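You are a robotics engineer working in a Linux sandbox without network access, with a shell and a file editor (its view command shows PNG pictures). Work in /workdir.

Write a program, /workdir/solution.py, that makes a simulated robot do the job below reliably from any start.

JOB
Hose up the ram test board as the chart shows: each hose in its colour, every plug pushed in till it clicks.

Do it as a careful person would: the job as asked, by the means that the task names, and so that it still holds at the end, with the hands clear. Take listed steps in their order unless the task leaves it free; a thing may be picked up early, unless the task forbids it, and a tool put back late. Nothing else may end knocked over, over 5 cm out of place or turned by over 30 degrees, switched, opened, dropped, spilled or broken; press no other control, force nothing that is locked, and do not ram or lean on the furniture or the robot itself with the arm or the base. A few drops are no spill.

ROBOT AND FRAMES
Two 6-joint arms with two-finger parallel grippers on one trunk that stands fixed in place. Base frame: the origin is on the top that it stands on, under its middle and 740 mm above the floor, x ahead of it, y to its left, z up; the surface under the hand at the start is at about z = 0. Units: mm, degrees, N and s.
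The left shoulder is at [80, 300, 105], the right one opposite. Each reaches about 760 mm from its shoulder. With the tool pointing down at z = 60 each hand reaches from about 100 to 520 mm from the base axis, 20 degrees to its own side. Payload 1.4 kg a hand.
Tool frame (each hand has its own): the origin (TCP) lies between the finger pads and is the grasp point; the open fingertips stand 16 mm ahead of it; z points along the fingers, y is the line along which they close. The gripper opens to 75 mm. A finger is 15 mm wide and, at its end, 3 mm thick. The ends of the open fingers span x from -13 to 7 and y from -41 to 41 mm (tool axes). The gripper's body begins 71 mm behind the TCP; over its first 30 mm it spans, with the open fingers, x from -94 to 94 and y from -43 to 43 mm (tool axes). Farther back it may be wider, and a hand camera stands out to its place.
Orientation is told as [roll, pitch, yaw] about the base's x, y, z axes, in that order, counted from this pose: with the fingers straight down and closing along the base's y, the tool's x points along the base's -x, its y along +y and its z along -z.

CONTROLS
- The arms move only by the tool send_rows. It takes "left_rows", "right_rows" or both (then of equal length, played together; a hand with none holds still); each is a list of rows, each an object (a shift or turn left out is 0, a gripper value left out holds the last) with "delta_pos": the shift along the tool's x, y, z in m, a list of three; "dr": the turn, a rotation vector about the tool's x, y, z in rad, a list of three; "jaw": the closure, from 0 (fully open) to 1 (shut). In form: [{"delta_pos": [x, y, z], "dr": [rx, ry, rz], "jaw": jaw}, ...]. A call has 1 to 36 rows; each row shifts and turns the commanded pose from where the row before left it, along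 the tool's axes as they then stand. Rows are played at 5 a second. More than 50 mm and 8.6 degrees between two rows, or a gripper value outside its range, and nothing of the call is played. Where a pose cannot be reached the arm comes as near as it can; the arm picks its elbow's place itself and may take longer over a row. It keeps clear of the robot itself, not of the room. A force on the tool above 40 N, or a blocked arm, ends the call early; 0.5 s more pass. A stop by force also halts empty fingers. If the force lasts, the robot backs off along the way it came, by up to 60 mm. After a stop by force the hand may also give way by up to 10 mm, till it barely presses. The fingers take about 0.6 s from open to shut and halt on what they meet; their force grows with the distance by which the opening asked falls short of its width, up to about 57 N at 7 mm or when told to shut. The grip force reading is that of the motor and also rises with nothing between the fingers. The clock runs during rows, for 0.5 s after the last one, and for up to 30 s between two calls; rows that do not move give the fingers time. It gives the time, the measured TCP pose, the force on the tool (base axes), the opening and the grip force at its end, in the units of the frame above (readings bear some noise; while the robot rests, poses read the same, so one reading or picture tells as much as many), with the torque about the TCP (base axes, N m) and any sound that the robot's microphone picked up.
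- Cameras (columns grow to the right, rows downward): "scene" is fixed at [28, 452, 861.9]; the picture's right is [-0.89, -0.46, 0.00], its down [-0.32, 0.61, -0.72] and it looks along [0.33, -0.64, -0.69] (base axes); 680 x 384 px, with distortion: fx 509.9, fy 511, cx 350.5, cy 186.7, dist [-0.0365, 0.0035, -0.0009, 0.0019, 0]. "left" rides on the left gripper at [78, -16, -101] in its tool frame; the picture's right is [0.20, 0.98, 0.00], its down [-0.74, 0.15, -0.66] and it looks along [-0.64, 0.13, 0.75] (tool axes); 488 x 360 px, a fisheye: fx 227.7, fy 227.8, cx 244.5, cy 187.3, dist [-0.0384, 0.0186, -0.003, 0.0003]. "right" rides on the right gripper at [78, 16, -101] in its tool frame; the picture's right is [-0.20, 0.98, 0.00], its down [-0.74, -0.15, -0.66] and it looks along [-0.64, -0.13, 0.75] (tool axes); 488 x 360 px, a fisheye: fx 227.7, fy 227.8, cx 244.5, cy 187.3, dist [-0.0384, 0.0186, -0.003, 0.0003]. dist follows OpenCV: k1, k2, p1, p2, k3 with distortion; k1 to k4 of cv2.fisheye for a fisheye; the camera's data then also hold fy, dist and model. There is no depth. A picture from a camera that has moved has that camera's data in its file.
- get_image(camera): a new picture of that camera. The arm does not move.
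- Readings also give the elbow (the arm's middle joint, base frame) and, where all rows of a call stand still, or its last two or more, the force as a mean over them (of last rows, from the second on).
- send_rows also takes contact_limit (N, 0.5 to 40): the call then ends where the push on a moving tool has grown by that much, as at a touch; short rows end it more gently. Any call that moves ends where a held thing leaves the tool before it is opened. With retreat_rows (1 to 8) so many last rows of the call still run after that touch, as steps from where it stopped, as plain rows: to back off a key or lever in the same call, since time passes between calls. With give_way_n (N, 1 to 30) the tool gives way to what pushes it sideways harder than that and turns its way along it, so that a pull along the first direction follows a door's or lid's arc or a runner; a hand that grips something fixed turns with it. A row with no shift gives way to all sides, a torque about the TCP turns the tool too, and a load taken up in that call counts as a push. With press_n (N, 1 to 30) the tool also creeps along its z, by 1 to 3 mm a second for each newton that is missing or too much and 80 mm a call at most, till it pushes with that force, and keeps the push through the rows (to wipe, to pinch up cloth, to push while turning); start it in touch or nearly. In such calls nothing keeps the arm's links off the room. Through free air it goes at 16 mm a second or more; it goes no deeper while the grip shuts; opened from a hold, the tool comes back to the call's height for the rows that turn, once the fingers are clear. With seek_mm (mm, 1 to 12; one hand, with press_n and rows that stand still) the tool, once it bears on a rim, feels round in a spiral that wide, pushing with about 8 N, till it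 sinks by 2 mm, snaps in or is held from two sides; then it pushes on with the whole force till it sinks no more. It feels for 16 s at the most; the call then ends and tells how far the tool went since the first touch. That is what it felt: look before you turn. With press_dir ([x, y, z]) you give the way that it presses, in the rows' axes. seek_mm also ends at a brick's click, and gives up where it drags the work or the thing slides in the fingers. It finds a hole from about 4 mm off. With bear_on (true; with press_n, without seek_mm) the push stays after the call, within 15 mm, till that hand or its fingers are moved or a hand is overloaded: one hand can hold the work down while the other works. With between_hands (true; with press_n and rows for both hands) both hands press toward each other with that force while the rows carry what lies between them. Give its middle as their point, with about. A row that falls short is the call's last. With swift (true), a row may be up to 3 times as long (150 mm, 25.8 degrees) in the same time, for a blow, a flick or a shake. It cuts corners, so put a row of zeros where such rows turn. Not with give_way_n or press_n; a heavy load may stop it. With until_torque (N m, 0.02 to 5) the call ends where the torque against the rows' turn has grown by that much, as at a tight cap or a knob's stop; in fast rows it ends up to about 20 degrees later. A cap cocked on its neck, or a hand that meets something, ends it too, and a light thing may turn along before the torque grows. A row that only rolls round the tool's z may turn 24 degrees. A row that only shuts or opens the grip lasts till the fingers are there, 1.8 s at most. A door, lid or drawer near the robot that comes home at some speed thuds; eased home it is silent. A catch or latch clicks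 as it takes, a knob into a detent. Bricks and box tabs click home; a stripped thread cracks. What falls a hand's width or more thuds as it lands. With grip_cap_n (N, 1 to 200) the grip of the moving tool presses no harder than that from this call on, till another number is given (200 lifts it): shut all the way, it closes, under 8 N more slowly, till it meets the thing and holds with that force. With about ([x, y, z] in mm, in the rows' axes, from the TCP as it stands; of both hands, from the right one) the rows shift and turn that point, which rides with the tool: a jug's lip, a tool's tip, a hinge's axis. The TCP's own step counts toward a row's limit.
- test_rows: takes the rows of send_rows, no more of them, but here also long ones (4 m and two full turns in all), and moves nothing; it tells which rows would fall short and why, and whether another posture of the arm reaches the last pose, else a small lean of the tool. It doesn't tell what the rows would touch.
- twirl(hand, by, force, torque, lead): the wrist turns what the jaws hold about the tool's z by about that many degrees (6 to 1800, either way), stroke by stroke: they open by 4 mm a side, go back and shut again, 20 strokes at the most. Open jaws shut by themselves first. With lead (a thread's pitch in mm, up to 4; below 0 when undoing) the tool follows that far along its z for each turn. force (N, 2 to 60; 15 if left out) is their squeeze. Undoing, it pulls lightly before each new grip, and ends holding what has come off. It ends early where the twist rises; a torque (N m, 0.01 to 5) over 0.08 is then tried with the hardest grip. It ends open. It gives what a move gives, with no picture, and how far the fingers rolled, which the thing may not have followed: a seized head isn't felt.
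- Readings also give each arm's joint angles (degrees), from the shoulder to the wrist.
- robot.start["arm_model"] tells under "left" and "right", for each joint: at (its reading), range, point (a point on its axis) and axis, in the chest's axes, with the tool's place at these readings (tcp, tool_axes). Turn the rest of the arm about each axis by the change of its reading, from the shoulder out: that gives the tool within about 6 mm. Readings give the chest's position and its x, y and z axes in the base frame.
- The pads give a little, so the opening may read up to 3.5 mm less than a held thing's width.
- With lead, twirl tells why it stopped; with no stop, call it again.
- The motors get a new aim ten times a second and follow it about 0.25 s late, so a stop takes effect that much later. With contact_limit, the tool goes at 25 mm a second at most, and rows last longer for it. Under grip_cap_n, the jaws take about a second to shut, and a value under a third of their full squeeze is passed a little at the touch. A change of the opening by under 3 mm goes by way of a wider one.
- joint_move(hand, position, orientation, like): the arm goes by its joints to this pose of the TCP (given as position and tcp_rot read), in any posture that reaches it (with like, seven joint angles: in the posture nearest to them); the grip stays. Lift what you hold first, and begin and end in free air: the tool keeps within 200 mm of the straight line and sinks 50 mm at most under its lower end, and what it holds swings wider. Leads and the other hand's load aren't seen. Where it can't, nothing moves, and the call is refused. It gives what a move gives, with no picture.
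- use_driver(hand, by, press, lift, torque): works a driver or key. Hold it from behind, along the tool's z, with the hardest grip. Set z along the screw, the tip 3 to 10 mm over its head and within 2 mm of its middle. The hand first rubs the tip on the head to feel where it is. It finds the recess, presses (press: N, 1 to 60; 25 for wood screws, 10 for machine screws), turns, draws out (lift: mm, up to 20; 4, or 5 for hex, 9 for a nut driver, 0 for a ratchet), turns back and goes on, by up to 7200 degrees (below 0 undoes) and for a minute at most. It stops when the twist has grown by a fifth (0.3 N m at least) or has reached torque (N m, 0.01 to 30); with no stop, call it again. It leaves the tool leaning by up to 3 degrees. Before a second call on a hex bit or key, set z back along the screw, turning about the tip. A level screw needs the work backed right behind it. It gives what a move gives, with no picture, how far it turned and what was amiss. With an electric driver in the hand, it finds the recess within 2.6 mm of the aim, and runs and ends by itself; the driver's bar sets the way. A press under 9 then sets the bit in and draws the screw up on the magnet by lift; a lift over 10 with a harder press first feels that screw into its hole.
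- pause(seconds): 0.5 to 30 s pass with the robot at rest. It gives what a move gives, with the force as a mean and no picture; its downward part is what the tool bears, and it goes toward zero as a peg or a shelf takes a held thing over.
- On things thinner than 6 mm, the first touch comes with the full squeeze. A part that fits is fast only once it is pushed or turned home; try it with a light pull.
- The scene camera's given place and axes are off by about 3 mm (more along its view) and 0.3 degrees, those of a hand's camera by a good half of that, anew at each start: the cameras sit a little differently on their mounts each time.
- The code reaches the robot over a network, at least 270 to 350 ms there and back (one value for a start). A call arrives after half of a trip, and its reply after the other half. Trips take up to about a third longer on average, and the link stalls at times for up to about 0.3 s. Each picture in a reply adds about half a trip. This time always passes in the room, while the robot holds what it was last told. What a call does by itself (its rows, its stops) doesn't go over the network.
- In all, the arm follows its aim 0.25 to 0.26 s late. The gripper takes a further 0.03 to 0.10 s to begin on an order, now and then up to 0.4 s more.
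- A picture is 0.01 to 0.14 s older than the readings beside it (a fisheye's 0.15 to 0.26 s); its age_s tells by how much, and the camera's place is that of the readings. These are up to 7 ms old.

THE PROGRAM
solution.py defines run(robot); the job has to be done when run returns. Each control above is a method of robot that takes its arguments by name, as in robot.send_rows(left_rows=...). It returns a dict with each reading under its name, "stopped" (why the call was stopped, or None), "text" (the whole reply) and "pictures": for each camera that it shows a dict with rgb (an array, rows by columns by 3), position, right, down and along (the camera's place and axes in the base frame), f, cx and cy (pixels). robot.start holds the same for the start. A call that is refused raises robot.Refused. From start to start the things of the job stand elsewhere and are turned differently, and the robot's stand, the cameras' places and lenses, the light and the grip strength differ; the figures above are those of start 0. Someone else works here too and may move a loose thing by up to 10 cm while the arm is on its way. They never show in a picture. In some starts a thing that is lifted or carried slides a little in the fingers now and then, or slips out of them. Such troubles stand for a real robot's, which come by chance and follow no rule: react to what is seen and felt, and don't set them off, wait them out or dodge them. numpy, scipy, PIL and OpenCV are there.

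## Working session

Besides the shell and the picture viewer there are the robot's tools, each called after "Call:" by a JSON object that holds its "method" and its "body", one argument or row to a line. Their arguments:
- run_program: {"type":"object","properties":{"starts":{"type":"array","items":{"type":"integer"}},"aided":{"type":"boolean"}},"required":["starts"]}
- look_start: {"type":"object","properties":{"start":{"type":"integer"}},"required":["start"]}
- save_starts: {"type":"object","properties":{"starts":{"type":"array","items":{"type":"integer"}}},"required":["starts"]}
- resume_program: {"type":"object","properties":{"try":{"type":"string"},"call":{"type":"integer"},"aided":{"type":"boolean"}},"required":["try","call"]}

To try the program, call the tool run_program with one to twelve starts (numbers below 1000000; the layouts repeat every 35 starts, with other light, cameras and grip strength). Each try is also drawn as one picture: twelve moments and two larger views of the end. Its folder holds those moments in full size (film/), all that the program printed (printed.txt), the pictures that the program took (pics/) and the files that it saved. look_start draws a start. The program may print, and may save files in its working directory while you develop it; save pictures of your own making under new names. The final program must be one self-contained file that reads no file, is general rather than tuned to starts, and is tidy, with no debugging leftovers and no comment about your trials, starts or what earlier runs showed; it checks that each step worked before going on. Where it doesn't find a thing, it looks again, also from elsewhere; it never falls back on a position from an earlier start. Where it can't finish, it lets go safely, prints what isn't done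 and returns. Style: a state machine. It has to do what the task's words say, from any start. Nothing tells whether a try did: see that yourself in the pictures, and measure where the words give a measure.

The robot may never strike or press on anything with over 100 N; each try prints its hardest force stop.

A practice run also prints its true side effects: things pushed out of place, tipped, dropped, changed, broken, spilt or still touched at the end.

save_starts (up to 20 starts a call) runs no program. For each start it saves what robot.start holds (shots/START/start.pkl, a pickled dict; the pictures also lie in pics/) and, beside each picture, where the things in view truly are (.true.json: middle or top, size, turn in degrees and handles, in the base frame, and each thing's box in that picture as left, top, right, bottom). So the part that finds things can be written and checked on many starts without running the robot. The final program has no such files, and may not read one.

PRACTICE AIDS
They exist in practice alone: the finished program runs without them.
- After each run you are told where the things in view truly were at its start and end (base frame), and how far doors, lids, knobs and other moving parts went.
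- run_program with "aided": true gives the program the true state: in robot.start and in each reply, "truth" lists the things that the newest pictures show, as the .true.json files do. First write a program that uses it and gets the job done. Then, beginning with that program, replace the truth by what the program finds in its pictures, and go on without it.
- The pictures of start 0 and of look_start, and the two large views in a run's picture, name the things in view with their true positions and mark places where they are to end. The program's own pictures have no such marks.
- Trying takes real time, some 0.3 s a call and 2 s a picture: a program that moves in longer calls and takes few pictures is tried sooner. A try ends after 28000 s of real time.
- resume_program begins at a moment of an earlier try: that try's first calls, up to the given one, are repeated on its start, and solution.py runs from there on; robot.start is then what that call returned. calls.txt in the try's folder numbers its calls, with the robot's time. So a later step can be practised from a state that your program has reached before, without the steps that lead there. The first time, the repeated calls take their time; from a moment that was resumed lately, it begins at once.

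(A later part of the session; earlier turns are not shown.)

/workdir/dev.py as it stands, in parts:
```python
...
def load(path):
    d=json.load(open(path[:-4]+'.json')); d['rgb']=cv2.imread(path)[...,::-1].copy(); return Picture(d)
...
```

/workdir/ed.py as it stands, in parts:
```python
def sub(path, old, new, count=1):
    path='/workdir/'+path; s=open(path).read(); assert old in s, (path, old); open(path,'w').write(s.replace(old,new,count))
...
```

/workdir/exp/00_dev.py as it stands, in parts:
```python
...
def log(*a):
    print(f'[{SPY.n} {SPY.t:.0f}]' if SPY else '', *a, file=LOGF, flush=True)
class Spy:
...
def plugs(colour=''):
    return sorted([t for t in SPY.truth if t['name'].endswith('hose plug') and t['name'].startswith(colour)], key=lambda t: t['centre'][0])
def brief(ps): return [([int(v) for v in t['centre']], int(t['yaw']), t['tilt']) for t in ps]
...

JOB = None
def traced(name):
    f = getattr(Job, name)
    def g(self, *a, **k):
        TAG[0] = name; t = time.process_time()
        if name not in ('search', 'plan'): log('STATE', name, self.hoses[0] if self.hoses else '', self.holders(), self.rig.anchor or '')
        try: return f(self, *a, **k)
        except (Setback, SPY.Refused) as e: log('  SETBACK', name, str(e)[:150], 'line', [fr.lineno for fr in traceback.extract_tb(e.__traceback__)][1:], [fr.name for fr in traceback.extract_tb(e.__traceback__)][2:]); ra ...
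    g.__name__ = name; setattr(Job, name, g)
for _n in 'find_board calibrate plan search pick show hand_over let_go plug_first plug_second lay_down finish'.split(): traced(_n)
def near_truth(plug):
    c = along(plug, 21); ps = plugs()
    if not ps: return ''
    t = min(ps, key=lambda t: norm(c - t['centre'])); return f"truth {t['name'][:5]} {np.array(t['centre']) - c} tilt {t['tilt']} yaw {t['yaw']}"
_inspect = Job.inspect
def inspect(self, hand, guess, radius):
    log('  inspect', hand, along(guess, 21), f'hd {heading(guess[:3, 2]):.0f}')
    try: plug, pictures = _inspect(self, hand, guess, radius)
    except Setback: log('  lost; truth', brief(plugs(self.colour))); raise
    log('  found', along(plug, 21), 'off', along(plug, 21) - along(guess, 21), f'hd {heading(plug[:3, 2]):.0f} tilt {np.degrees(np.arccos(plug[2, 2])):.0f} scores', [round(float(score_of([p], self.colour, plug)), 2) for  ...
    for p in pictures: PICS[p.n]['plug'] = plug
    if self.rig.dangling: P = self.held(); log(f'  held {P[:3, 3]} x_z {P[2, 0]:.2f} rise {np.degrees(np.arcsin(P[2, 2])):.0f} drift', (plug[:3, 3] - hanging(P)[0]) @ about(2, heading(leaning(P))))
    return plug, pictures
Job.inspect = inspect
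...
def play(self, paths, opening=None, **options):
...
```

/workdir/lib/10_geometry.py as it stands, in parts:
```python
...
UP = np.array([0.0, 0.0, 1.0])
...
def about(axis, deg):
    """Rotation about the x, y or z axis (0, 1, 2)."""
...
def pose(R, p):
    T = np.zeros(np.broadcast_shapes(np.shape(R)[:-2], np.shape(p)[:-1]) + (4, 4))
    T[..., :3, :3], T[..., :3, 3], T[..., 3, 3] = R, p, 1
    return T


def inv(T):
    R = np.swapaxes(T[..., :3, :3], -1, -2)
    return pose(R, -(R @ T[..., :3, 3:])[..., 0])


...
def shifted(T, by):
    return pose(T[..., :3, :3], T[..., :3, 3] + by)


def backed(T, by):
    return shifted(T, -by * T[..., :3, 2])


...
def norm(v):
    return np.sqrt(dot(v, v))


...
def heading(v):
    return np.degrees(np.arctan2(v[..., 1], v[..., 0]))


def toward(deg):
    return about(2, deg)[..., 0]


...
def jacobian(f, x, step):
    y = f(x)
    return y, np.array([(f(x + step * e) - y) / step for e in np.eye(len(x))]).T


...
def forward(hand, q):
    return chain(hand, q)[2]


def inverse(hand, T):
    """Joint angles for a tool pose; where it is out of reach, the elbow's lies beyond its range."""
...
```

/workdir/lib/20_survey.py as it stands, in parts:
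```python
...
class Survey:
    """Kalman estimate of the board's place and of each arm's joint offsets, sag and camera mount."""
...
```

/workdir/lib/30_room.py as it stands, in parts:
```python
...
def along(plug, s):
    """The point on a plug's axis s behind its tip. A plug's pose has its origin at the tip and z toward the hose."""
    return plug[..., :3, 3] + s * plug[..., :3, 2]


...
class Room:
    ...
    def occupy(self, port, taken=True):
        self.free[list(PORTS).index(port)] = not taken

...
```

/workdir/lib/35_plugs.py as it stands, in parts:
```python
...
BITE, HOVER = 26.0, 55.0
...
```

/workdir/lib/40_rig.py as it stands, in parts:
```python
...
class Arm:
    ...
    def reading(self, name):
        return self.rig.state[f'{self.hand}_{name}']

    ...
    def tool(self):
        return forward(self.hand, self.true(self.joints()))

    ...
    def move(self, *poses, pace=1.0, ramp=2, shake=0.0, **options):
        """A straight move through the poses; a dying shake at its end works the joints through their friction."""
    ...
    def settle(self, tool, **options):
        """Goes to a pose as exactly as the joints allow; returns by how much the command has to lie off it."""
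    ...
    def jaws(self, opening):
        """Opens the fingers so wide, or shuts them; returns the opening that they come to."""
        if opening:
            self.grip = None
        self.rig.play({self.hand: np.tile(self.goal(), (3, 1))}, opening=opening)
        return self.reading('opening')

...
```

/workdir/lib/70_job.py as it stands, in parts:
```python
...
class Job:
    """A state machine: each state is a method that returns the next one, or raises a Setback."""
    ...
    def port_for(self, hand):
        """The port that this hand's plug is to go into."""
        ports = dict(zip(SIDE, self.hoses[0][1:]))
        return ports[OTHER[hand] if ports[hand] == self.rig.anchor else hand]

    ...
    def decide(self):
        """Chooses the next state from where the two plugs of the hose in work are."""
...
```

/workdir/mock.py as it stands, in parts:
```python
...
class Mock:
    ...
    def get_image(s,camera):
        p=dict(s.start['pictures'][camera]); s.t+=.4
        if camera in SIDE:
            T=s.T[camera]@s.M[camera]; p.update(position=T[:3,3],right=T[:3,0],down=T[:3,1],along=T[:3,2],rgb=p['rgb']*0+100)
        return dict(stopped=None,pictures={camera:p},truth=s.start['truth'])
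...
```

```bash
cd /workdir; cut -c1-260 runs/013_start43/log.txt | head -90; python3 - <<'E'
import pickle
P=pickle.load(open('/workdir/runs/013_start43/pics.pkl','rb'))
k=sorted(P)[30]
for t in P[k]['truth'][:6]: print(t)
E
```

```text
[0 0] STATE find_board ('black', 'OUT', 'P') [] 
[4 20] STATE calibrate ('black', 'OUT', 'P') [] 
[21 68] STATE calibrate ('black', 'OUT', 'P') [] 
[41 131] STATE pick ('black', 'OUT', 'P') [] 
[42 138]   inspect left [60.1 69.   7.5] hd -2
[46 152]   found [60.1 67.9 10.4] off [-0.  -1.1  2.9] hd 4 tilt 87 scores [0.81, 0.93] truth black [-5.1 -0.9 -3.4] tilt 92 yaw -92.0
[48 158]   exact [-0.9 -0.4 -0.6] 6.3 [0.62, 0.91, 0.96, 0.96]
[48 158]   exact [ 0.3  0.3 -0. ] 0.8 [0.97]
[53 175]   take left op 15.1 hd -2 slant 56 at [-5.6  0.  10. ] tipz -1.5 crowd 1.03
[56 189] STATE show ('black', 'OUT', 'P') ['left'] 
[58 202]   inspect right [129.1 -27.  105.7] hd 0
[62 214]   found [128.9 -50.2 118.6] off [ -0.2 -23.2  12.9] hd 6 tilt 5 scores [0.71, 0.88] truth black [-4.9 -2.8  1.4] tilt 5 yaw 70.0
[62 214]   held [263.   36.4 326.2] x_z -0.39 rise 34 drift [12.5 20.4 12.5]
[62 214] STATE hand_over ('black', 'OUT', 'P') ['left'] 
[62 214]   inspect right [126.8 -50.  119.1] hd 0
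[66 226]   found [129.7 -51.8 120.5] off [ 2.9 -1.9  1.4] hd 16 tilt 4 scores [0.78, 0.78] truth black [-4.7 -1.2 -0.5] tilt 5 yaw 70.0
[66 226]   held [263.5  36.8 326.3] x_z -0.39 rise 34 drift [12.9 22.6 14.4]
[68 232]   exact [-0.2 -0.9  1.7] 1.1 [0.7, 0.77, 0.88, 0.88]
[73 248]   take right op 13.5 hd 31 slant 56 at [-4.2  0.   6.5] tipz 112.0 crowd 0.40
[73 248]   twist 25 holder at [264.  37. 327.] rise 34 hd -171
[73 248] STATE plug_first ('black', 'OUT', 'P') ['left', 'right'] 
[78 284]   press right P no hd 20 crowd 0.00 from [ 1.2 -0.4  8.1] to [12.   9.5 -5. ] turned [  2.3 -10.5   5.9] op 13.2 [[-1.6, 1.4, -2.1]] 
[83 313]    call send_rows  {'right hand out of reach, approached as far as the arm can': "row 3 (row 3: the arm would meet the robot's body; short by 0.0 mm and 0.0 degrees)"}
[83 313]   press right P no hd 26 crowd 0.00 from [-6.4  3.  -0.2] to [-11.6   1.3  -1.2] turned [ 0.6 -2.6  1.3] op 13.2 [[-4.3, -4.7, -0.3]] 
[88 341]    call send_rows stopped in row 3 (right hand): it sank and bears again, or is held from two sides; the com {'right hand out of reach, approached as far as the arm can': "row 3 (row 3: the arm would meet the robot's body; short by 0.0 mm and 0.0 degr
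[88 341]   press right P SNAP hd 22 crowd 0.00 from [-2.3 -1.6 -2.8] to [-3.1 -0.1 -9.4] turned [ 0.1 -6.3  3.2] op 13.2 [[-2.7, -1.6, -6.8]] it sank and bears again, or 
[90 345] STATE plug_second ('black', 'OUT', 'P') ['left'] P
[97 381]   press left OUT SNAP hd -34 crowd 0.00 from [0.4 1.7 8.6] to [ 1.3  0.3 -6.7] turned [-1.3 -5.7 -2.2] op 15.1 [[-3.4, 1.2, -8.8]] it sank and bears again, or 
[104 396] STATE pick ('orange', 'B1', 'NOSE1') [] 
[104 396]   inspect right [  45.3 -492.2    7.5] hd 2
[108 409]   found [  47.9 -489.5   13.6] off [2.6 2.7 6.1] hd -1 tilt 92 scores [0.83, 0.86] truth orang [ 6.1 -2.5 -5.6] tilt 91 yaw -89.0
[110 414]   exact [-0.3  0.2 -0.6] 0.9 [0.77, 0.87, 0.88, 0.88]
[110 414]   exact [ 0.9 -0.2 -0. ] 0.2 [0.87]
[115 431]   take right op 13.0 hd 1 slant 57 at [-8.1  0.  11.6] tipz 1.2 crowd 1.54
[118 445] STATE show ('orange', 'B1', 'NOSE1') ['right'] 
[121 467]   inspect left [130.8  14.2 100. ] hd 0
[125 480]   found [131.3  29.4 100.2] off [ 0.6 15.3  0.3] hd -45 tilt 5 scores [0.77, 0.78] truth orang [-5.3 -1.4  0.8] tilt 4 yaw 114.0
[125 480]   held [276.6   4.  341.6] x_z -0.48 rise 20 drift [  2.3 -16.5  -0.4]
[125 480] STATE hand_over ('orange', 'B1', 'NOSE1') ['right'] 
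[125 480]   inspect left [129.7  30.8 101.1] hd 0
[129 494]   found [125.4  31.8 106. ] off [-4.2  1.   4.9] hd 4 tilt 5 scores [0.82, 0.72] truth orang [-5.4 -1.8 -2. ] tilt 5 yaw 115.0
[129 494]   held [276.9   4.4 341.8] x_z -0.48 rise 20 drift [  8.9 -16.3   5.2]
[131 500]   exact [-1.8  1.7 -0.9] 3.0 [0.64, 0.59, 0.78, 0.78]
[134 510]   take left op 15.0 hd -127 slant 56 at [-4.1  0.   6.7] tipz 96.4 crowd 0.54
[134 510]   twist 71 holder at [276.9   4.4 342.5] rise 19 hd -169
[134 510] STATE plug_first ('orange', 'B1', 'NOSE1') ['left', 'right'] 
[141 540]   press right NOSE1 no hd 86 crowd 0.76 from [ 8.4 11.6 12.8] to [-4.3 21.1  1.6] turned [-0.  -1.6 -1.2] op 13.0 [[-8.5, -14.4, -13.5]] it sank and bears again, or 
[146 571]    call send_rows  {'right hand out of reach, approached as far as the arm can': "row 3 (row 3: the arm would meet the robot's body; short by 0.0 mm and 0.0 degrees)"}
[146 571]   press right NOSE1 no hd 74 crowd 0.07 from [-1.3  0.2  7.2] to [ 4.2 -1.5 -8.7] turned [ 0.5 -9.1 -5.8] op 13.0 [[-2.1, -2.8, -3.9]] 
[151 601]   press right NOSE1 no hd 77 crowd 0.03 from [-10.6   7.4  -2.5] to [-10.3   3.3  -4.2] turned [-0.4 -6.2 -3.4] op 13.0 [[2.5, -1.8, -0.5]] 
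[156 629]    call send_rows  {'right hand out of reach, approached as far as the arm can': "row 3 (row 3: the arm would meet the robot's body; short by 0.0 mm and 0.0 degrees)"}
[156 629]   press right NOSE1 no hd 73 crowd 0.11 from [-12.7   1.   -3. ] to [-16.7  -3.5  -3.7] turned [ 2.8 -6.8 -5.3] op 13.0 [[-0.7, -5.4, -0.8]] 
[161 658]    call send_rows  {'right hand out of reach, approached as far as the arm can': "row 3 (row 3: the arm would meet the robot's body; short by 0.0 mm and 0.0 degrees)"}
[161 658]   press right NOSE1 no hd 75 crowd 0.08 from [-5.7  3.1 -2.9] to [-10.4   0.8  -3.2] turned [ 0.3 -5.8 -5.4] op 13.0 [[-1.4, -6.3, -0.8]] 
[166 687]   press right NOSE1 no hd 78 crowd 0.30 from [-6.5  6.4 -4.5] to [-8.5  4.3 -4.6] turned [ 0.7 -4.6 -3. ] op 13.0 [[0.1, -3.6, -0.3]] 
[168 690]   SETBACK plug_first the plug does not go into NOSE1 line [1408, 1384] ['push_in']
[168 690] STATE let_go ('orange', 'B1', 'NOSE1') ['left', 'right'] 
[173 710] STATE show ('orange', 'B1', 'NOSE1') ['left'] 
[174 716]    call send_rows  {'heard': 'pop'}
[176 726]   inspect right [298.2  62.1 137. ] hd 0
[180 737]   found [237.4  53.9 154.9] off [-60.7  -8.2  17.8] hd 21 tilt 21 scores [0.91, 0.57] truth orang [-4.4  3.1 -2.9] tilt 16 yaw 40.0
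[180 737]   held [179.7 -25.6 369.2] x_z -0.55 rise 28 drift [-61.8  29.4  18.6]
[180 737] STATE hand_over ('orange', 'B1', 'NOSE1') ['left'] 
[180 737]   inspect right [230.5  51.2 156.7] hd 0
[184 748]   found [238.9  56.9 152.8] off [ 8.4  5.7 -3.9] hd 8 tilt 17 scores [0.93, 0.94] truth orang [-5.9  0.1 -0.8] tilt 16 yaw 40.0
[184 748]   held [179.5 -26.2 368.7] x_z -0.55 rise 28 drift [-56.5  32.5  16.6]
[185 755]   take right op 45.4 hd 59 
[185 755] END left 4 real 1493 cpu 51 MB 192
{'name': 'black air hose', 'centre': [250.0, -68.0, 140.0], 'corners': [[232.0, -25.0, 76.0], [233.0, -118.0, 91.0], [251.0, -112.0, 161.0], [266.0, -23.0, 163.0]], 'top_z': 185.0}
{'name': 'black hose plug', 'centre': [231.0, -25.0, 56.0], 'size': [14.0, 17.0, 42.0], 'yaw': -93.0, 'tilt': 2, 'foot_top_z': [35.0, 77.0]}
{'name': 'black hose plug', 'centre': [231.0, -116.0, 56.0], 'size': [14.0, 17.0, 42.0], 'yaw': 52.0, 'tilt': 3, 'foot_top_z': [35.0, 77.0]}
{'name': 'blue air hose', 'centre': [149.0, 141.0, 5.0], 'corners': [[6.0, 165.0, 8.0], [292.0, 119.0, 8.0], [292.0, 119.0, 8.0], [6.0, 165.0, 8.0]], 'top_z': 8.0}
{'name': 'blue hose plug', 'centre': [-14.0, 168.0, 8.0], 'size': [14.0, 17.0, 42.0], 'yaw': -99.0, 'tilt': 91, 'foot_top_z': [0.0, 17.0]}
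{'name': 'blue hose plug', 'centre': [313.0, 115.0, 8.0], 'size': [14.0, 17.0, 42.0], 'yaw': -99.0, 'tilt': 91, 'foot_top_z': [0.0, 17.0]}
```

```bash
cd /workdir; python3 - <<'E'
import pickle
P=pickle.load(open('/workdir/runs/013_start43/pics.pkl','rb'))
seen=set()
for k in sorted(P):
  for t in P[k]['truth']:
    if t['name'] not in seen and 'hose' not in t['name']: seen.add(t['name']); print(str(t)[:330])
E
cat mk.sh; cat ed.py; ls runs/013_start43; head -5 runs/013_start43/calls.txt; sed -n 76,80p runs/013_start43/calls.txt | cut -c1-300
```

```text
{'name': 'new gas diffuser', 'centre': [305.0, 455.0, 14.0], 'size': [20.0, 20.0, 28.0], 'yaw': 90.0, 'tilt': 0, 'foot_top_z': [0.0, 28.0]}
{'name': 'torch leaflet', 'centre': [529.0, 595.0, 133.0], 'size': [420.0, 193.0, 265.0], 'yaw': -90.0, 'tilt': 0, 'foot_top_z': [0.0, 265.0]}
{'name': 'new contact tip', 'centre': [215.0, 455.0, 26.0], 'size': [12.0, 12.0, 40.0], 'yaw': 90.0, 'tilt': 0, 'foot_top_z': [6.0, 46.0]}
{'name': 'wooden tip block', 'centre': [215.0, 455.0, 7.0], 'size': [40.0, 40.0, 14.0], 'yaw': -90.0, 'tilt': 0, 'foot_top_z': [0.0, 14.0]}
#!/bin/bash
cd /workdir; cat lib/*.py exp/00_dev.py exp/$1.py > solution.py; python3 -c "import ast;ast.parse(open('solution.py').read())"
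def sub(path, old, new, count=1):
    path='/workdir/'+path; s=open(path).read(); assert old in s, (path, old); open(path,'w').write(s.replace(old,new,count))
def swap(path, start, end, new):
    path='/workdir/'+path; s=open(path).read(); a=s.index(start); b=s.index(end,a) if end else len(s); open(path,'w').write(s[:a]+new+s[b:])
calls.txt
dq.pkl
film
film.png
log.txt
pics
pics.pkl
printed.txt
solution.py
1 6.5 s send_rows
2 14.7 s send_rows
3 19.7 s send_rows
4 20.1 s get_image
5 24.6 s send_rows
76 262.0 s send_rows
77 265.3 s send_rows
78 284.1 s send_rows
79 285.8 s send_rows
80 289.4 s send_rows
```

```bash
cd /workdir; cat mock.py; cat mock_extra.py; cat mk_all.sh; cat dev.py | head -60; cat hv.py
```

```text
"""Kinematic mock: no pictures, the survey learns the true board at once."""
import sys,os,pickle,json,glob,runpy,numpy as np
st=int(sys.argv[1]); os.makedirs(f'/tmp/mock_start{st}',exist_ok=True); os.chdir(f'/tmp/mock_start{st}')
if os.path.exists('log.txt'): os.remove('log.txt')
G={}; exec(compile(open("/workdir/solution.py").read(),"/workdir/solution.py","exec"),G); globals().update({k:v for k,v in G.items() if not k.startswith('__')})
BOARDS={**{k:(230,-120) for k in(7,34)},28:(228,-166),29:(242,-22),8:(284,-169),26:(284,-169),0:(385,-270),30:(385,-270),6:(385,-215),33:(385,-215),18:(340,-226),**{k:(383,-70) for k in(4,21,24,32)},31:(380,-120),**{k:(338,-122) for k in(16,17,25)},1:(336,-166)}
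B=BOARDS.get(st%35,(385,30))
class Mock:
    class Refused(Exception): pass
    def __init__(s):
        s.start=pickle.load(open(f'/workdir/shots/{st%35}/start.pkl','rb')); s.t=0
        s.start['truth']=list({(t['name'],tuple(t['centre'])):t for f in glob.glob(f'/workdir/shots/{st%35}/pics/*.true.json') for t in json.load(open(f))['things']}.values())
        s.T={h:forward(h,np.delete(s.start[h+'_joint angles'],2)) for h in SIDE}; s.o={h:75 for h in SIDE}
        s.M={h:inv(s.T[h])@Picture(s.start['pictures'][h]).T for h in SIDE}
    def rep(s):
        r=dict(s.start,t=round(s.t,1),stopped=None,text='',pictures={})
        for h in SIDE: r[h+'_joint angles']=np.insert(inverse(h,s.T[h]),2,0).tolist(); r[h+'_opening']=s.o[h]; r[h+'_position']=s.T[h][:3,3].tolist()
        return r
    def send_rows(s,**kw):
        for h in SIDE:
            rows=kw.get(h+'_rows',[]); assert len(rows)<=36
            for r in rows:
                d=np.array(r.get('delta_pos',[0,0,0]))*1000; a=np.degrees(r.get('dr',[0,0,0])); assert norm(d)<50 and norm(a)<8.6,(d,a)
                s.T[h]=nudged(s.T[h],np.r_[a,d])
                if slack(inverse(h,s.T[h]))<-2: log('LIMIT',h,inverse(h,s.T[h]))
                if 'jaw' in r: assert 0<=r['jaw']<=1; s.o[h]=max(75*(1-r['jaw']),14.9)
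            n=len(rows) or locals().get('n',0)
        s.t+=.8+.2*n; r=s.rep()
        if 'seek_mm' in kw: r['heard']='snap'
        return r
    def pause(s,seconds): s.t+=seconds; return s.rep()
    def get_image(s,camera):
        p=dict(s.start['pictures'][camera]); s.t+=.4
        if camera in SIDE:
            T=s.T[camera]@s.M[camera]; p.update(position=T[:3,3],right=T[:3,0],down=T[:3,1],along=T[:3,2],rgb=p['rgb']*0+100)
        return dict(stopped=None,pictures={camera:p},truth=s.start['truth'])
def learn(self,hand,q,picture,free,reach):
    picture.T=self.camera(hand,q); uv=picture.project(PORT_POINTS[free]+[*B,0]); n=int(((uv[:,1]>5)&(uv[:,1]<150)&(abs(uv[:,0]-244)<190)).sum())
    if n<(7 if reach>100 else 3): return 0
    self.x[:2]=B; return n
Survey.wobble=0; Survey.learn=learn
if os.path.exists('/workdir/mock_extra.py'): exec(open('/workdir/mock_extra.py').read())
m=Mock(); run(m); print('mock ok',st,round(m.t))
# oracle world for the kinematic mock
W={'loose':[], 'free':None}
for t in {tuple(t['centre']):t for t in Mock().start['truth'] if t['name'].endswith('air hose')}.values():
    c=np.array(t['corners'],float); i,j=np.unravel_index(norm(c[:,None]-c).argmax(),(4,4)); ax=unit((c[j]-c[i])*[1,1,0])
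    if not any(h[0]==t['name'].split()[0] and norm(h[1][0][:3,3]+h[1][1][:3,3]-c[i]-c[j])<25 for h in W['loose']):
        W['loose'].append((t['name'].split()[0],[plug_pose(c[i]*[1,1,0]+7.5*UP-11*ax,ax),plug_pose(c[j]*[1,1,0]+7.5*UP+11*ax,-ax)]))
def world(colour):
    J=G['JOB']; out=[p for c,ps in W['loose'] if c==colour for p in ps]
    if J.rig.dangling: a=J.arms[J.rig.dangling]; out.append(pose(np.eye(3),hanging(a.tool()@a.grip,np.array([30,-45,15]))[0]))
    if W['free'] is not None and colour==J.colour: out.append(W['free'])
    return out
def find_plugs(pictures,colour,points,axes,count,level=False):
    return [(0.9,p) for p in world(colour) if len(points) and norm((points-along(p,31))[:,:2 if len(pictures)==1 else 3]).min()<6]
G['find_plugs']=find_plugs; G['_refine']=lambda pictures,colour,plug,level=False: plug; G['score_of']=lambda *a: 0.9; G['clutter']=lambda *a: 0
_t=G['_take']
def _take(self,hand,plug,*a):
    _t(self,hand,plug,*a); W['loose']=[h for h in W['loose'] if min(norm(p[:3,3]-plug[:3,3]) for p in h[1])>1]; W['free']=None
G['_take']=_take
_ld=Job.lay_down
def lay_down(self):
    r=_ld(self); W['free']=self.leads[-1][1]; return r
Job.lay_down=lay_down
G['shares']=lambda rgb:None; G['pickle']=type('P',(),{'dump':staticmethod(lambda *a:None)}); G['PATIENCE']=5
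if len(W['loose'])!=5: print('hoses known',[h[0] for h in W['loose']])
#!/bin/bash
cd /workdir; echo "$@" | tr ' ' '\n' | OMP_NUM_THREADS=1 OPENBLAS_NUM_THREADS=1 xargs -P2 -I{} sh -c 'python3 mock.py {} > /tmp/mock{}.out 2>&1'
for s in "$@"; do echo "$s: $(grep -h 'hoses known' /tmp/mock$s.out) $(grep -E 'STATE' /tmp/mock_start$s/log.txt | grep -v -E 'calibrate|find_board' | awk '{print $4}' | sed 's/hand_over/H/;s/pick/p/;s/plug_first/1/;s/plug_second/2/;s/let_go/LG/;s/lay_down/LD/;s/finish/F/' | tr -d '\n') $(tail -1 /tmp/mock_start$s/log.txt)"; grep SETBACK /tmp/mock_start$s/log.txt | cut -d' ' -f5- | cut -c1-110| sort | uniq -c; done
import json,glob,os,pickle,sys
for f in sorted(glob.glob('/workdir/lib/*.py')): exec(compile(open(f).read(),f,'exec'))
np.set_printoptions(precision=2,suppress=True,linewidth=200)
def load(path):
    d=json.load(open(path[:-4]+'.json')); d['rgb']=cv2.imread(path)[...,::-1].copy(); return Picture(d)
def rundir(run,start=None): return glob.glob(f'/workdir/runs/{run:03d}_start{"*" if start is None else start}')[0]
def pic(run,start,n):
    return load([f for f in glob.glob(rundir(run,start)+'/pics/*.png') if int(os.path.basename(f).split('_')[0])==n][0])
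def save(im,name='a',s=1):
    im=np.clip(im,0,255).astype(np.uint8)
    if s!=1: im=cv2.resize(im,None,fx=s,fy=s,interpolation=cv2.INTER_CUBIC)
    cv2.imwrite(f'/workdir/view/{name}.png',im[...,::-1] if im.ndim==3 else im)
BOARDS={**{k:(230,-120) for k in(7,34)},28:(228,-166),29:(242,-22),8:(284,-169),26:(284,-169),0:(385,-270),30:(385,-270),6:(385,-215),33:(385,-215),18:(340,-226),**{k:(383,-70) for k in(4,21,24,32)},31:(380,-120),**{k:(338,-122) for k in(16,17,25)},1:(336,-166)}
def board_of(s): return BOARDS.get(s%35,(385,30))
def shots(run,start,tag=None):
    d=rundir(run,start); out=[]; woods={h:[] for h in SIDE}
    fs=sorted(glob.glob(d+'/pics/*.png'),key=lambda f:int(os.path.basename(f).split('_')[0]))[3:]
    for (n,a),f in zip(pickle.load(open(d+'/pics.pkl','rb')).items(),[f for f in fs if 'scene' not in f]):
        p=Picture.__new__(Picture); p.__dict__.update(a); p.n=n; p.rgb=cv2.imread(f)[...,::-1].copy(); out.append(p)
        w=wood_colour(p.rgb); woods[p.hand]+=[w] if w is not None else []; p.gain=WOOD/np.median(woods[p.hand] or [WOOD],0)
    out=[p for p in out if not tag or p.tag.startswith(tag)]
    for p in out: p.shares=shares(p.rgb*p.gain)
    return out

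def draw(im,p,plug,col=(0,255,0),k=1,off=(0,0)):
    a=plug[:3,2]; side=unit(np.cross(a,p.T[:3,3]-plug[:3,3]))
    prof=[(0,2.2),(10,2.2),(10,7.2),(22,7.2),(22,6.5),(38,6.5),(42,3),(65,3)]; pts=[along(plug,s)+u*side for s,u in prof]+[along(plug,s)-u*side for s,u in prof[::-1]]
    cv2.polylines(im,[(((p.project(np.array(pts))-off+.5)*k-.5)*16).astype(np.int32)],True,col,1,cv2.LINE_AA,4)
def crop(p,plug,half=30,k=4,more=()):
    c=p.project(along(plug,30)).round().astype(int); im=cv2.getRectSubPix(p.rgb,(2*half+1,2*half+1),tuple(map(float,c))); im=cv2.resize(im,None,fx=k,fy=k,interpolation=cv2.INTER_CUBIC)
    draw(im,p,plug,k=k,off=c-half)
    for m in more: draw(im,p,m,(255,0,255),k=k,off=c-half)
    return im
def sheet(ims,cols,name='a'):
    ims=list(ims)+[ims[0]*0]*(-len(ims)%cols); save(np.vstack([np.hstack(ims[i:i+cols]) for i in range(0,len(ims),cols)]),name)
def label(im,t): cv2.putText(im,t,(3,14),0,.45,(255,255,0),1,cv2.LINE_AA); return im

def room_of(p):
    S=Survey(p.mounts); S.x=p.x; R=Room(S); R.board_found(); return R
def to_truth(p,s):
    S=Survey(p.mounts); S.x=p.x; return pose(np.eye(3),[*board_of(s),0])@inv(S.board())
from dev import *
# sheet of pictures with a tag:  run tag n starts...
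run,tag,n=int(sys.argv[1]),sys.argv[2],sys.argv[3]; ims=[]; lo,hi=map(int,n.split('-'))
for s in map(int,sys.argv[4:]):
    for p in [p for p in shots(run,s) if p.tag==tag or tag=='n' and lo<=p.n<=hi][slice(lo,hi) if tag!='n' else slice(None)]:
        im=p.rgb.copy()
        if hasattr(p,'plug'): draw(im,p,p.plug)
        if hasattr(p,'guess'): draw(im,p,p.guess,(255,0,255))
        ims.append(label(cv2.resize(im[:270],None,fx=.8,fy=.8,interpolation=cv2.INTER_AREA),f'{s}:{p.n} {p.hand}'))
sheet(ims,4)
```

```bash
cd /workdir; python3 - <<'E'
from ed import *
sub('exp/00_dev.py', "        TAG[0] = name; t = time.process_time()\n", "        TAG[0] = name; t = time.process_time()\n        if name not in ('plan', 'find_board', 'calibrate'): snapshot(self, name)\n")
sub('exp/00_dev.py', "JOB = None\n", '''JOB = None
def parts_of(job): return dict(job=job, rig=job.rig, survey=job.survey, room=job.room, left=job.arms['left'], right=job.arms['right'])
def snapshot(job, name):
    D = {k: {a: v for a, v in o.__dict__.items() if a not in ('rig', 'arms', 'survey', 'room', 'robot')} for k, o in parts_of(job).items()}
    D['rig']['state'] = {k: v for k, v in job.rig.state.items() if k != 'pictures'}
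    pickle.dump((name, D, SPY.t, SPY.truth), open(f'snap_{SPY.n}.pkl', 'wb'))
def restore(robot, run, n):
    name, D, t, truth = pickle.load(open(f'/workdir/runs/{run}/snap_{n}.pkl', 'rb'))
    robot.start = pickle.load(open('/workdir/shots/0/start.pkl', 'rb')); job = Job(robot); robot.keys |= set(robot.start); robot.n = n; robot.t = t; robot.truth = truth
    for k, o in parts_of(job).items(): o.__dict__.update(D[k])
    first = [getattr(job, name)]; decide = job.decide
    def once(): return first.pop() if first else decide()
    once.__name__ = 'decide'; job.decide = once
    return job
def main(robot, limit=1e9, patience=6, resume=None):
    global JOB, PATIENCE, LIMIT
    robot = Spy(robot); job = JOB = restore(robot, *resume) if resume else Job(robot)
    PATIENCE = patience; LIMIT = limit + robot.t
    try: job.run()
    except TimeoutError: pass
    except Exception: log(traceback.format_exc())
    log('END left', len(job.hoses), 'real', round(time.time() - T0), 'cpu', round(time.process_time()))
''')
E
cat > exp/e7.py <<'E'

STIFF = np.array([80, 80, 80, 10, 10, 10.0])
def give(arm, tool):
    q = inverse(arm.hand, tool)
    torques = jacobian(lambda v: (forward(arm.hand, v) @ arm.grip)[:3, 3], q, 0.01)[1].T @ -UP * 0.18 / np.pi
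    return torques * (np.degrees(1 / STIFF) + np.r_[0.1, arm.rig.survey.x[Survey.SAG], 0.8])
def bear(arm, tool, offsets, forces, shake=None):
    path = inverse(arm.hand, shifted(tool, np.asarray(offsets, float))) + np.outer(forces, give(arm, tool))
    arm.rig.play({arm.hand: path if shake is None else path + shake})
def tipstate(job, hand, hd, truth=False):
    arm = job.arms[hand]; port = job.survey.port(job.port_for(hand)); P = arm.tool() @ arm.grip; R = about(2, hd)
    s = f"{(P[:3, 3] - port) @ R} lean {np.degrees(P[:3, 2] @ R)[:2]} F {np.array(arm.reading('force')) @ R} op {arm.reading('opening')} {SPY.last.get('heard') or ''}"
    if truth:
        SPY.get_image(camera=hand); t = min(plugs(), key=lambda t: norm(along(P, 21) - t['centre'])); s += f" truth {t['centre']} tilt {t['tilt']}"
    return s
def push_in(self, hand, home):
    arm, port = self.arms[hand], self.port_for(hand)
    plug = home @ arm.grip; hd = heading(home[:3, 2]); top = pose(about(2, heading(plug[:3, 0])), self.survey.port(port)) @ inv(arm.grip)
    log('PORT', port, hand, 'hd', round(hd), 'give', give(arm, top) * 10, self.survey.port(port))
    arm.move(shifted(top, 20 * UP), pace=0.6)
    for trial in range(4):
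        bias = arm.settle(shifted(top, 7 * UP)); base = shifted(top, bias)
        log('  hover ', tipstate(self, hand, hd, True))
        bear(arm, base, np.outer([5, 3, 1, -1, -2, -2, -2, -2], UP), [0, 0, 0, 0, .7, 1.4, 2, 2])
        log('  touch ', tipstate(self, hand, hd, True))
        k = np.arange(36); radius = np.minimum((k + 1) * 3, 9 * (1 - k / 36))
        bear(arm, base, toward(k * 60.0) * radius[:, None] - 2 * UP, np.full(36, 2.0))
        log('  spiral', tipstate(self, hand, hd, True))
        snap = False
        for lo, hi in ((2, 6), (6, 10), (10, 14), (14, 18)):
            k = np.arange(12); bear(arm, base, toward(k * 72.0) * 3 * (1 - k[:, None] / 11) - 6 * UP, np.minimum(lo + k + 1, hi))
            snap = 'snap' in str(SPY.last.get('heard'))
            log(f'  push {hi:2d}', tipstate(self, hand, hd, snap or hi == 18))
            if snap: break
        bear(arm, base, np.outer([-6] * 10, UP), np.linspace(hi, 0, 10))
        log('  unload', tipstate(self, hand, hd))
        if snap: break
        arm.move(shifted(base, 15 * UP), pace=0.3)
    else: raise TimeoutError
    if self.rig.anchor:
        self.room.links.append(self.hoses.pop(0)[1:]); self.setbacks = 0
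    self.rig.anchor, self.slant_costs = None if self.rig.anchor else port, None
    self.room.occupy(port)
    arm.jaws(26)
    arm.move(backed(arm.tool(), HOVER), pace=0.5)
    SPY.get_image(camera=hand); log('  seated', brief(plugs('black')))
    if not self.rig.anchor: raise TimeoutError
Job.push_in = push_in
def run(robot): main(robot, 600)
E
./mk.sh e7
```

```text
(no output)
```

Call:
{"method": "run_program", "body": {
  "starts": [56,44],
  "aided": true
}}

```text
start 56: the program ran to its end; ended at 522 s after 165 calls; force stops 0; side effects: none; picture: runs/015_start56/film.png
truly, at the start (base frame, mm): black air hose middle [440.0, 201.0, 5.0]; black hose plug middle [288.0, 137.0, 7.0], turned -66.0 degrees; black hose plug middle [601.0, 236.0, 7.0], turned -84.0 degrees; blue air hose middle [288.0, 173.0, 7.0]; blue hose plug middle [123.0, 172.0, 7.0], turned -85.0 degrees; blue hose plug middle [454.0, 162.0, 8.0], turned -96.0 degrees; orange air hose middle [298.0, -337.0, 9.0]; orange hose plug middle [139.0, -385.0, 7.0], turned -160.0 degrees; orange hose plug middle [459.0, -297.0, 8.0], turned 10.0 degrees; blue air hose middle [383.0, -310.0, 4.0]; blue hose plug middle [220.0, -279.0, 8.0], turned -102.0 degrees; blue hose plug middle [547.0, -335.0, 8.0], turned -97.0 degrees; orange air hose middle [316.0, -343.0, 6.0]; orange hose plug middle [160.0, -288.0, 7.0], turned -108.0 degrees; orange hose plug middle [466.0, -414.0, 7.0], turned -118.0 degrees; new gas diffuser middle [405.0, 555.0, 14.0], turned 90.0 degrees
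truly, at the end (base frame, mm): black air hose middle [348.0, 36.0, 141.0]; black hose plug middle [331.0, 76.0, 58.0], turned -89.0 degrees; black hose plug middle [331.0, -16.0, 56.0], turned 118.0 degrees; blue air hose middle [298.0, 190.0, 6.0]; blue hose plug middle [133.0, 175.0, 7.0], turned -84.0 degrees; blue hose plug middle [462.0, 217.0, 7.0], turned -79.0 degrees; orange air hose middle [298.0, -337.0, 9.0]; orange hose plug middle [139.0, -385.0, 7.0], turned -160.0 degrees; orange hose plug middle [459.0, -297.0, 8.0], turned 10.0 degrees; blue air hose middle [383.0, -310.0, 4.0]; blue hose plug middle [220.0, -279.0, 8.0], turned -102.0 degrees; blue hose plug middle [547.0, -335.0, 8.0], turned -97.0 degrees; orange air hose middle [316.0, -343.0, 6.0]; orange hose plug middle [160.0, -288.0, 7.0], turned -108.0 degrees; orange hose plug middle [466.0, -414.0, 7.0], turned -118.0 degrees
plug_second: a move was cut short
plug_second: a move was cut short
plug_second: a move was cut short
plug_second: a move was cut short
plug_second: a move was cut short
plug_second: a move was cut short
Not done: the black hose from OUT to P
Not done: the orange hose from B1 to NOSE1
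Not done: the blue hose from A1 to TAIL1
Not done: the blue hose from A2 to TAIL2
Not done: the orange hose from B2 to NOSE2

start 44: the program ran to its end; ended at 484 s after 156 calls; force stops 0; side effects: none; picture: runs/015_start44/film.png
truly, at the start (base frame, mm): black air hose middle [455.0, 300.0, 5.0]; black hose plug middle [290.0, 296.0, 7.0], turned -90.0 degrees; black hose plug middle [621.0, 297.0, 7.0], turned -90.0 degrees; blue air hose middle [322.0, 367.0, 5.0]; blue hose plug middle [158.0, 347.0, 8.0], turned -83.0 degrees; blue hose plug middle [487.0, 388.0, 8.0], turned -83.0 degrees; orange air hose middle [252.0, -149.0, 6.0]; orange hose plug middle [91.0, -110.0, 7.0], turned -107.0 degrees; orange hose plug middle [415.0, -181.0, 7.0], turned -99.0 degrees; blue air hose middle [362.0, -211.0, 6.0]; blue hose plug middle [204.0, -160.0, 7.0], turned -107.0 degrees; blue hose plug middle [519.0, -265.0, 7.0], turned -107.0 degrees; orange air hose middle [431.0, -255.0, 7.0]; orange hose plug middle [269.0, -289.0, 7.0], turned -74.0 degrees; orange hose plug middle [596.0, -242.0, 7.0], turned -92.0 degrees; new contact tip middle [315.0, 655.0, 26.0], turned 90.0 degrees
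truly, at the end (base frame, mm): black air hose middle [364.0, 70.0, 39.0]; black hose plug middle [397.0, 222.0, 11.0], turned -170.0 degrees; black hose plug middle [276.0, -66.0, 37.0], turned 139.0 degrees; blue air hose middle [322.0, 367.0, 5.0]; blue hose plug middle [158.0, 347.0, 8.0], turned -83.0 degrees; blue hose plug middle [487.0, 388.0, 8.0], turned -83.0 degrees; orange air hose middle [252.0, -149.0, 6.0]; orange hose plug middle [91.0, -110.0, 7.0], turned -107.0 degrees; orange hose plug middle [415.0, -181.0, 7.0], turned -99.0 degrees; blue air hose middle [362.0, -211.0, 6.0]; blue hose plug middle [204.0, -160.0, 7.0], turned -107.0 degrees; blue hose plug middle [519.0, -265.0, 7.0], turned -107.0 degrees; orange air hose middle [431.0, -255.0, 7.0]; orange hose plug middle [269.0, -289.0, 7.0], turned -74.0 degrees; orange hose plug middle [596.0, -242.0, 7.0], turned -92.0 degrees; new contact tip middle [315.0, 655.0, 26.0], turned 90.0 degrees
plug_first: a move was cut short
plug_first: a move was cut short
plug_first: a move was cut short
plug_first: a move was cut short
plug_first: a move was cut short
plug_first: a move was cut short
Not done: the black hose from OUT to P
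Not done: the orange hose from B1 to NOSE1
Not done: the blue hose from A1 to TAIL1
Not done: the blue hose from A2 to TAIL2
Not done: the orange hose from B2 to NOSE2
```

```bash
cd /workdir; for s in 56 44; do sed -n '/STATE plug_first/,$p' runs/015_start$s/log.txt | cut -c1-250 | head -42; echo; done
```

```text
[72 250] STATE plug_first ('black', 'OUT', 'P') ['left', 'right'] 
[73 254] PORT P right hd 65 give [ 0.   2.9  3.4 10.   2.4 -0. ] [339.5 -28.   43. ]
[78 267]   hover  [-1.   0.8  5.9] lean [ 0.8 -0.4] F [-0.7  0.7  0.3] op 15.0  truth [329.0, -14.0, 70.0] tilt 1
[80 270]   touch  [-1.1  1.7 -1.6] lean [ 0.9 -0.4] F [-1.8 -0.3  3.5] op 15.0  truth [330.0, -15.0, 63.0] tilt 1
[82 278]   spiral [-0.8  1.1 -3.6] lean [ 0.9 -0.4] F [-0.9  0.6  2.9] op 15.0  truth [330.0, -15.0, 61.0] tilt 1
[83 282]   push  6 [-2.3  1.1 -5.7] lean [ 0.9 -0.5] F [-0.8  0.3  7.5] op 15.0 
[85 286]   push 10 [ -3.2   2.9 -11.3] lean [ 1.5 -0.9] F [-0.1 -0.5  9. ] op 15.0 snap truth [330.0, -15.0, 56.0] tilt 1
[86 289]   unload [-0.7  0.9 -7.9] lean [ 0.8 -0.4] F [-2.2  1.4  0.1] op 15.0 
[89 293]   seated [([298, 72, 133], -96, 3), ([330, -15, 56], 118, 1)]
[89 293] STATE plug_second ('black', 'OUT', 'P') ['left'] P
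[91 302] PORT OUT left hd -35 give [ 0.   2.8  3.6 12.5 -0.5 -0. ] [344.2  61.8  43. ]
[96 314]   hover  [-0.5  0.9  6.7] lean [ 0.4 -0.1] F [-0.3 -0.1  0. ] op 15.1  truth [332.0, 77.0, 70.0] tilt 3
[98 317]   touch  [1.5 1.  0.3] lean [ 0.1 -0.2] F [-2.3  0.3  6.2] op 15.1  truth [334.0, 75.0, 64.0] tilt 3
[100 326]   spiral [-0.3 -1.3 -3.3] lean [0.6 0. ] F [-0.3  0.2  1.8] op 15.1  truth [331.0, 75.0, 60.0] tilt 3
[101 329]   push  6 [-0.3  1.4 -4.9] lean [ 0.2 -0.5] F [-5.1 -0.6  9.1] op 15.1 
[102 333]    call send_rows stopped in row 12 (left hand): the arm was blocked; the commanded pose is now the measured {}
[102 333]    CUT hard 6@0 left [ 43. -11. 154. -26.  99.   5.] tcp [335.  68.  60.] slack 21; crowd 0.00 path [[43.0, -9.0, 156.0, -17.0, 97.0, 3.0], [44.0, -9.0, 157.0, -13.0, 97.0, 4.0], [43.0, -9.0, 157.0, -13.0, 97.0, 3.0], [43.0, -9.0, 157.0, -1
[102 333]   SETBACK plug_second a move was cut short line [1416, 1638, 1616, 1598, 816] ['push_in', 'bear', 'play', 'play']
[102 333] STATE plug_second ('black', 'OUT', 'P') ['left'] P
[103 338]    call send_rows  {'heard': 'pop'}
[103 338] PORT OUT left hd -35 give [ 0.   2.8  3.6 12.5 -0.5 -0. ] [344.2  61.8  43. ]
[108 350]   hover  [-2.4  0.7  3.5] lean [ 1.6 -1.7] F [-0.4 -0.1 -0.3] op 15.1  truth [331.0, 77.0, 67.0] tilt 4
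[110 353]   touch  [-0.8 -1.1 -1.1] lean [ 1.2 -1.4] F [-0.5  0.7  3.1] op 15.1  truth [331.0, 74.0, 63.0] tilt 3
[112 362]   spiral [-0.5  0.1 -3.4] lean [ 1.3 -1.2] F [ 0.4 -1.2  1.6] op 15.1  truth [330.0, 74.0, 60.0] tilt 2
[113 366]   push  6 [-1.3  1.2 -4.9] lean [ 1.  -1.7] F [-2.9  1.2  9.4] op 15.1 
[114 370]    call send_rows stopped in row 12 (left hand): the arm was blocked; the commanded pose is now the measured {}
[114 370]    CUT hard 6@15 left [ 43. -11. 153. -25.  98.   4.] tcp [335.  68.  60.] slack 22; crowd 0.00 path [[43.0, -9.0, 155.0, -16.0, 97.0, 4.0], [44.0, -9.0, 157.0, -12.0, 98.0, 4.0], [43.0, -9.0, 157.0, -13.0, 97.0, 4.0], [44.0, -9.0, 156.0, -
[114 370]   SETBACK plug_second a move was cut short line [1416, 1638, 1616, 1598, 816] ['push_in', 'bear', 'play', 'play']
[114 370] STATE plug_second ('black', 'OUT', 'P') ['left'] P
[115 374]    call send_rows  {'heard': 'pop'}
[115 374] PORT OUT left hd -35 give [ 0.   2.8  3.6 12.5 -0.5 -0. ] [344.2  61.8  43. ]
[120 386]   hover  [0.2 0.3 4.9] lean [ 1.4 -1.7] F [-1.   1.  -0.4] op 15.1  truth [333.0, 75.0, 69.0] tilt 2
[122 390]   touch  [-1.2 -0.4 -1.4] lean [ 1.5 -1.7] F [-1.4  0.6  3.7] op 15.1  truth [330.0, 74.0, 63.0] tilt 2
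[124 398]   spiral [-1.6 -0.9 -3.7] lean [ 1.5 -1.3] F [-2.1  1.1  1.9] op 15.1  truth [330.0, 74.0, 60.0] tilt 2
[125 402]   push  6 [-1.3  1.6 -5. ] lean [ 1.1 -1.8] F [-3.7 -0.4 10.5] op 15.1 
[126 406]    call send_rows stopped in row 12 (left hand): the arm was blocked; the commanded pose is now the measured {}
[126 406]    CUT hard 6@15 left [ 44. -11. 153. -24.  98.   4.] tcp [335.  68.  60.] slack 22; crowd 0.00 path [[43.0, -9.0, 155.0, -16.0, 97.0, 4.0], [44.0, -9.0, 156.0, -12.0, 98.0, 4.0], [43.0, -9.0, 156.0, -12.0, 97.0, 4.0], [44.0, -9.0, 156.0, -
[126 406]   SETBACK plug_second a move was cut short line [1416, 1638, 1616, 1598, 816] ['push_in', 'bear', 'play', 'play']
[126 406] STATE plug_second ('black', 'OUT', 'P') ['left'] P
[127 410]    call send_rows  {'heard': 'pop'}
[127 410] PORT OUT left hd -35 give [ 0.   2.8  3.6 12.5 -0.5 -0. ] [344.2  61.8  43. ]
[132 423]   hover  [-1.7  0.   5.2] lean [ 1.5 -1.6] F [-0.   0.2 -0.9] op 15.1  truth [331.0, 76.0, 68.0] tilt 2

[77 249] STATE plug_first ('black', 'OUT', 'P') ['left', 'right'] 
[78 255] PORT P right hd 65 give [ 0.   3.6  3.5 11.   0.9 -0. ] [321.9  98.5  43. ]
[83 267]   hover  [-1.   0.8  6.2] lean [ 0.9 -0.1] F [-2.4  1.1 -1.2] op 13.1  truth [329.0, 81.0, 69.0] tilt 4
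[85 270]   touch  [0.2 0.6 1.5] lean [0.6 0.1] F [-3.6  0.4  2.5] op 13.1  truth [329.0, 82.0, 65.0] tilt 4
[87 278]   spiral [ 3.8  1.  -0.8] lean [ 0.1 -0.2] F [ 1.9 -0.9  0.8] op 13.1  truth [331.0, 86.0, 63.0] tilt 3
[88 282]   push  6 [ 3.1  0.4 -3.8] lean [-0.2  0.2] F [0.  0.  5.1] op 13.1 
[89 286]    call send_rows stopped in row 12 (right hand): the arm was blocked; the commanded pose is now the measure {}
[89 286]    CUT hard 11@15 right [ 54.  13. 121. -10.  81.  -6.] tcp [319.  95.  66.] slack 54; crowd 0.00 path [[54.0, 16.0, 123.0, -1.0, 81.0, -6.0], [54.0, 16.0, 125.0, 2.0, 82.0, -6.0], [54.0, 17.0, 124.0, 2.0, 82.0, -6.0], [54.0, 16.0, 124.0, 2.
[89 286]   SETBACK plug_first a move was cut short line [1408, 1638, 1616, 1598, 816] ['push_in', 'bear', 'play', 'play']
[89 286] STATE plug_first ('black', 'OUT', 'P') ['left', 'right'] 
[90 291] PORT P right hd 60 give [ 0.   3.6  3.5 11.1  0.3 -0. ] [321.9  98.5  43. ]
[95 302]   hover  [-3.1 -1.3  4. ] lean [2.1 0.5] F [-1.7  0.3 -1.1] op 13.1  truth [329.0, 79.0, 67.0] tilt 5
[97 305]   touch  [-0.4 -1.4  0.8] lean [1.3 0.8] F [-1.8  0.3  2.9] op 13.1  truth [331.0, 81.0, 65.0] tilt 4
[99 314]   spiral [ 3.9  1.2 -0.5] lean [0.4 0.2] F [ 2.6 -0.8  0.5] op 13.1  truth [331.0, 86.0, 63.0] tilt 3
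[100 318]   push  6 [ 2.9  0.3 -4.1] lean [0.4 0.6] F [ 0.6 -0.8  6.6] op 13.1 
[101 322]    call send_rows stopped in row 12 (right hand): the arm was blocked; the commanded pose is now the measure {}
[101 322]    CUT hard 10@0 right [ 56.  13. 121. -10.  87.  -2.] tcp [319.  96.  66.] slack 54; crowd 0.00 path [[55.0, 16.0, 122.0, -1.0, 86.0, -3.0], [56.0, 16.0, 124.0, 2.0, 87.0, -2.0], [56.0, 17.0, 124.0, 2.0, 87.0, -2.0], [56.0, 16.0, 124.0, 2.
[101 322]   SETBACK plug_first a move was cut short line [1408, 1638, 1616, 1598, 816] ['push_in', 'bear', 'play', 'play']
[101 322] STATE plug_first ('black', 'OUT', 'P') ['left', 'right'] 
[102 326] PORT P right hd 65 give [ 0.   3.6  3.5 11.   0.9 -0. ] [321.9  98.5  43. ]
[107 338]   hover  [-3.9  0.7  2.6] lean [2.1 0.3] F [-0.6  0.5 -0.6] op 13.1  truth [327.0, 79.0, 66.0] tilt 5
[109 341]   touch  [-0.   0.4  1.1] lean [1.1 0.7] F [-1.3  0.   3.2] op 13.1  truth [329.0, 82.0, 65.0] tilt 4
[111 350]   spiral [ 4.1  0.1 -0.1] lean [0.2 0.3] F [ 3.   0.2 -0.3] op 13.1  truth [330.0, 86.0, 63.0] tilt 3
[112 354]   push  6 [ 2.9 -0.1 -4.1] lean [0.2 0.5] F [-0.3  0.3  6.9] op 13.1 
[113 357]    call send_rows stopped in row 12 (right hand): the arm was blocked; the commanded pose is now the measure {}
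[113 357]    CUT hard 10@15 right [ 54.  13. 120. -10.  81.  -6.] tcp [319.  95.  65.] slack 55; crowd 0.00 path [[54.0, 16.0, 122.0, -1.0, 81.0, -6.0], [54.0, 16.0, 124.0, 2.0, 82.0, -6.0], [54.0, 17.0, 123.0, 2.0, 82.0, -6.0], [54.0, 17.0, 124.0, 2
[113 357]   SETBACK plug_first a move was cut short line [1408, 1638, 1616, 1598, 816] ['push_in', 'bear', 'play', 'play']
[113 357] STATE plug_first ('black', 'OUT', 'P') ['left', 'right'] 
[114 362] PORT P right hd 65 give [ 0.   3.6  3.5 11.   0.9 -0. ] [321.9  98.5  43. ]
[119 374]   hover  [-2.3  0.5  5.1] lean [1.9 0.5] F [0.  0.2 0.1] op 13.1  truth [329.0, 80.0, 68.0] tilt 5
[121 377]   touch  [-0.5 -0.7  1. ] lean [1.5 0.6] F [-0.1  0.   3.9] op 13.1  truth [330.0, 81.0, 65.0] tilt 4
[123 385]   spiral [ 4.2  0.4 -0.5] lean [0.4 0.5] F [0.2 0.8 0.1] op 13.1  truth [330.0, 86.0, 63.0] tilt 3
[124 389]   push  6 [ 2.9 -0.7 -4.1] lean [0.6 0.6] F [ 1.1 -0.7  5.4] op 13.1 
[125 393]    call send_rows stopped in row 12 (right hand): the arm was blocked; the commanded pose is now the measure {}
[125 393]    CUT hard 10@0 right [ 54.  13. 120.  -9.  81.  -6.] tcp [319.  95.  66.] slack 55; crowd 0.00 path [[54.0, 16.0, 122.0, -1.0, 81.0, -6.0], [54.0, 16.0, 124.0, 3.0, 82.0, -6.0], [54.0, 17.0, 123.0, 3.0, 82.0, -6.0], [54.0, 16.0, 123.0, 3.
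[125 393]   SETBACK plug_first a move was cut short line [1408, 1638, 1616, 1598, 816] ['push_in', 'bear', 'play', 'play']
[125 393] STATE plug_first ('black', 'OUT', 'P') ['left', 'right'] 
[126 398] PORT P right hd 65 give [ 0.   3.6  3.5 11.   0.9 -0. ] [321.9  98.5  43. ]
[131 410]   hover  [-1.7 -0.5  4. ] lean [1.8 0.5] F [1.7 0.1 0.3] op 13.1  truth [330.0, 80.0, 67.0] tilt 5
[133 413]   touch  [-1.  -1.9  1. ] lean [1.4 0.7] F [-1.6  0.4  3.5] op 13.1  truth [331.0, 81.0, 65.0] tilt 4
[135 421]   spiral [ 4.   0.2 -1.2] lean [0.5 0.1] F [-0.9 -0.3  0.9] op 13.1  truth [331.0, 86.0, 62.0] tilt 3
[136 425]   push  6 [ 3.2 -0.6 -4.1] lean [0.6 0.4] F [0.3 1.2 6.9] op 13.1 
```

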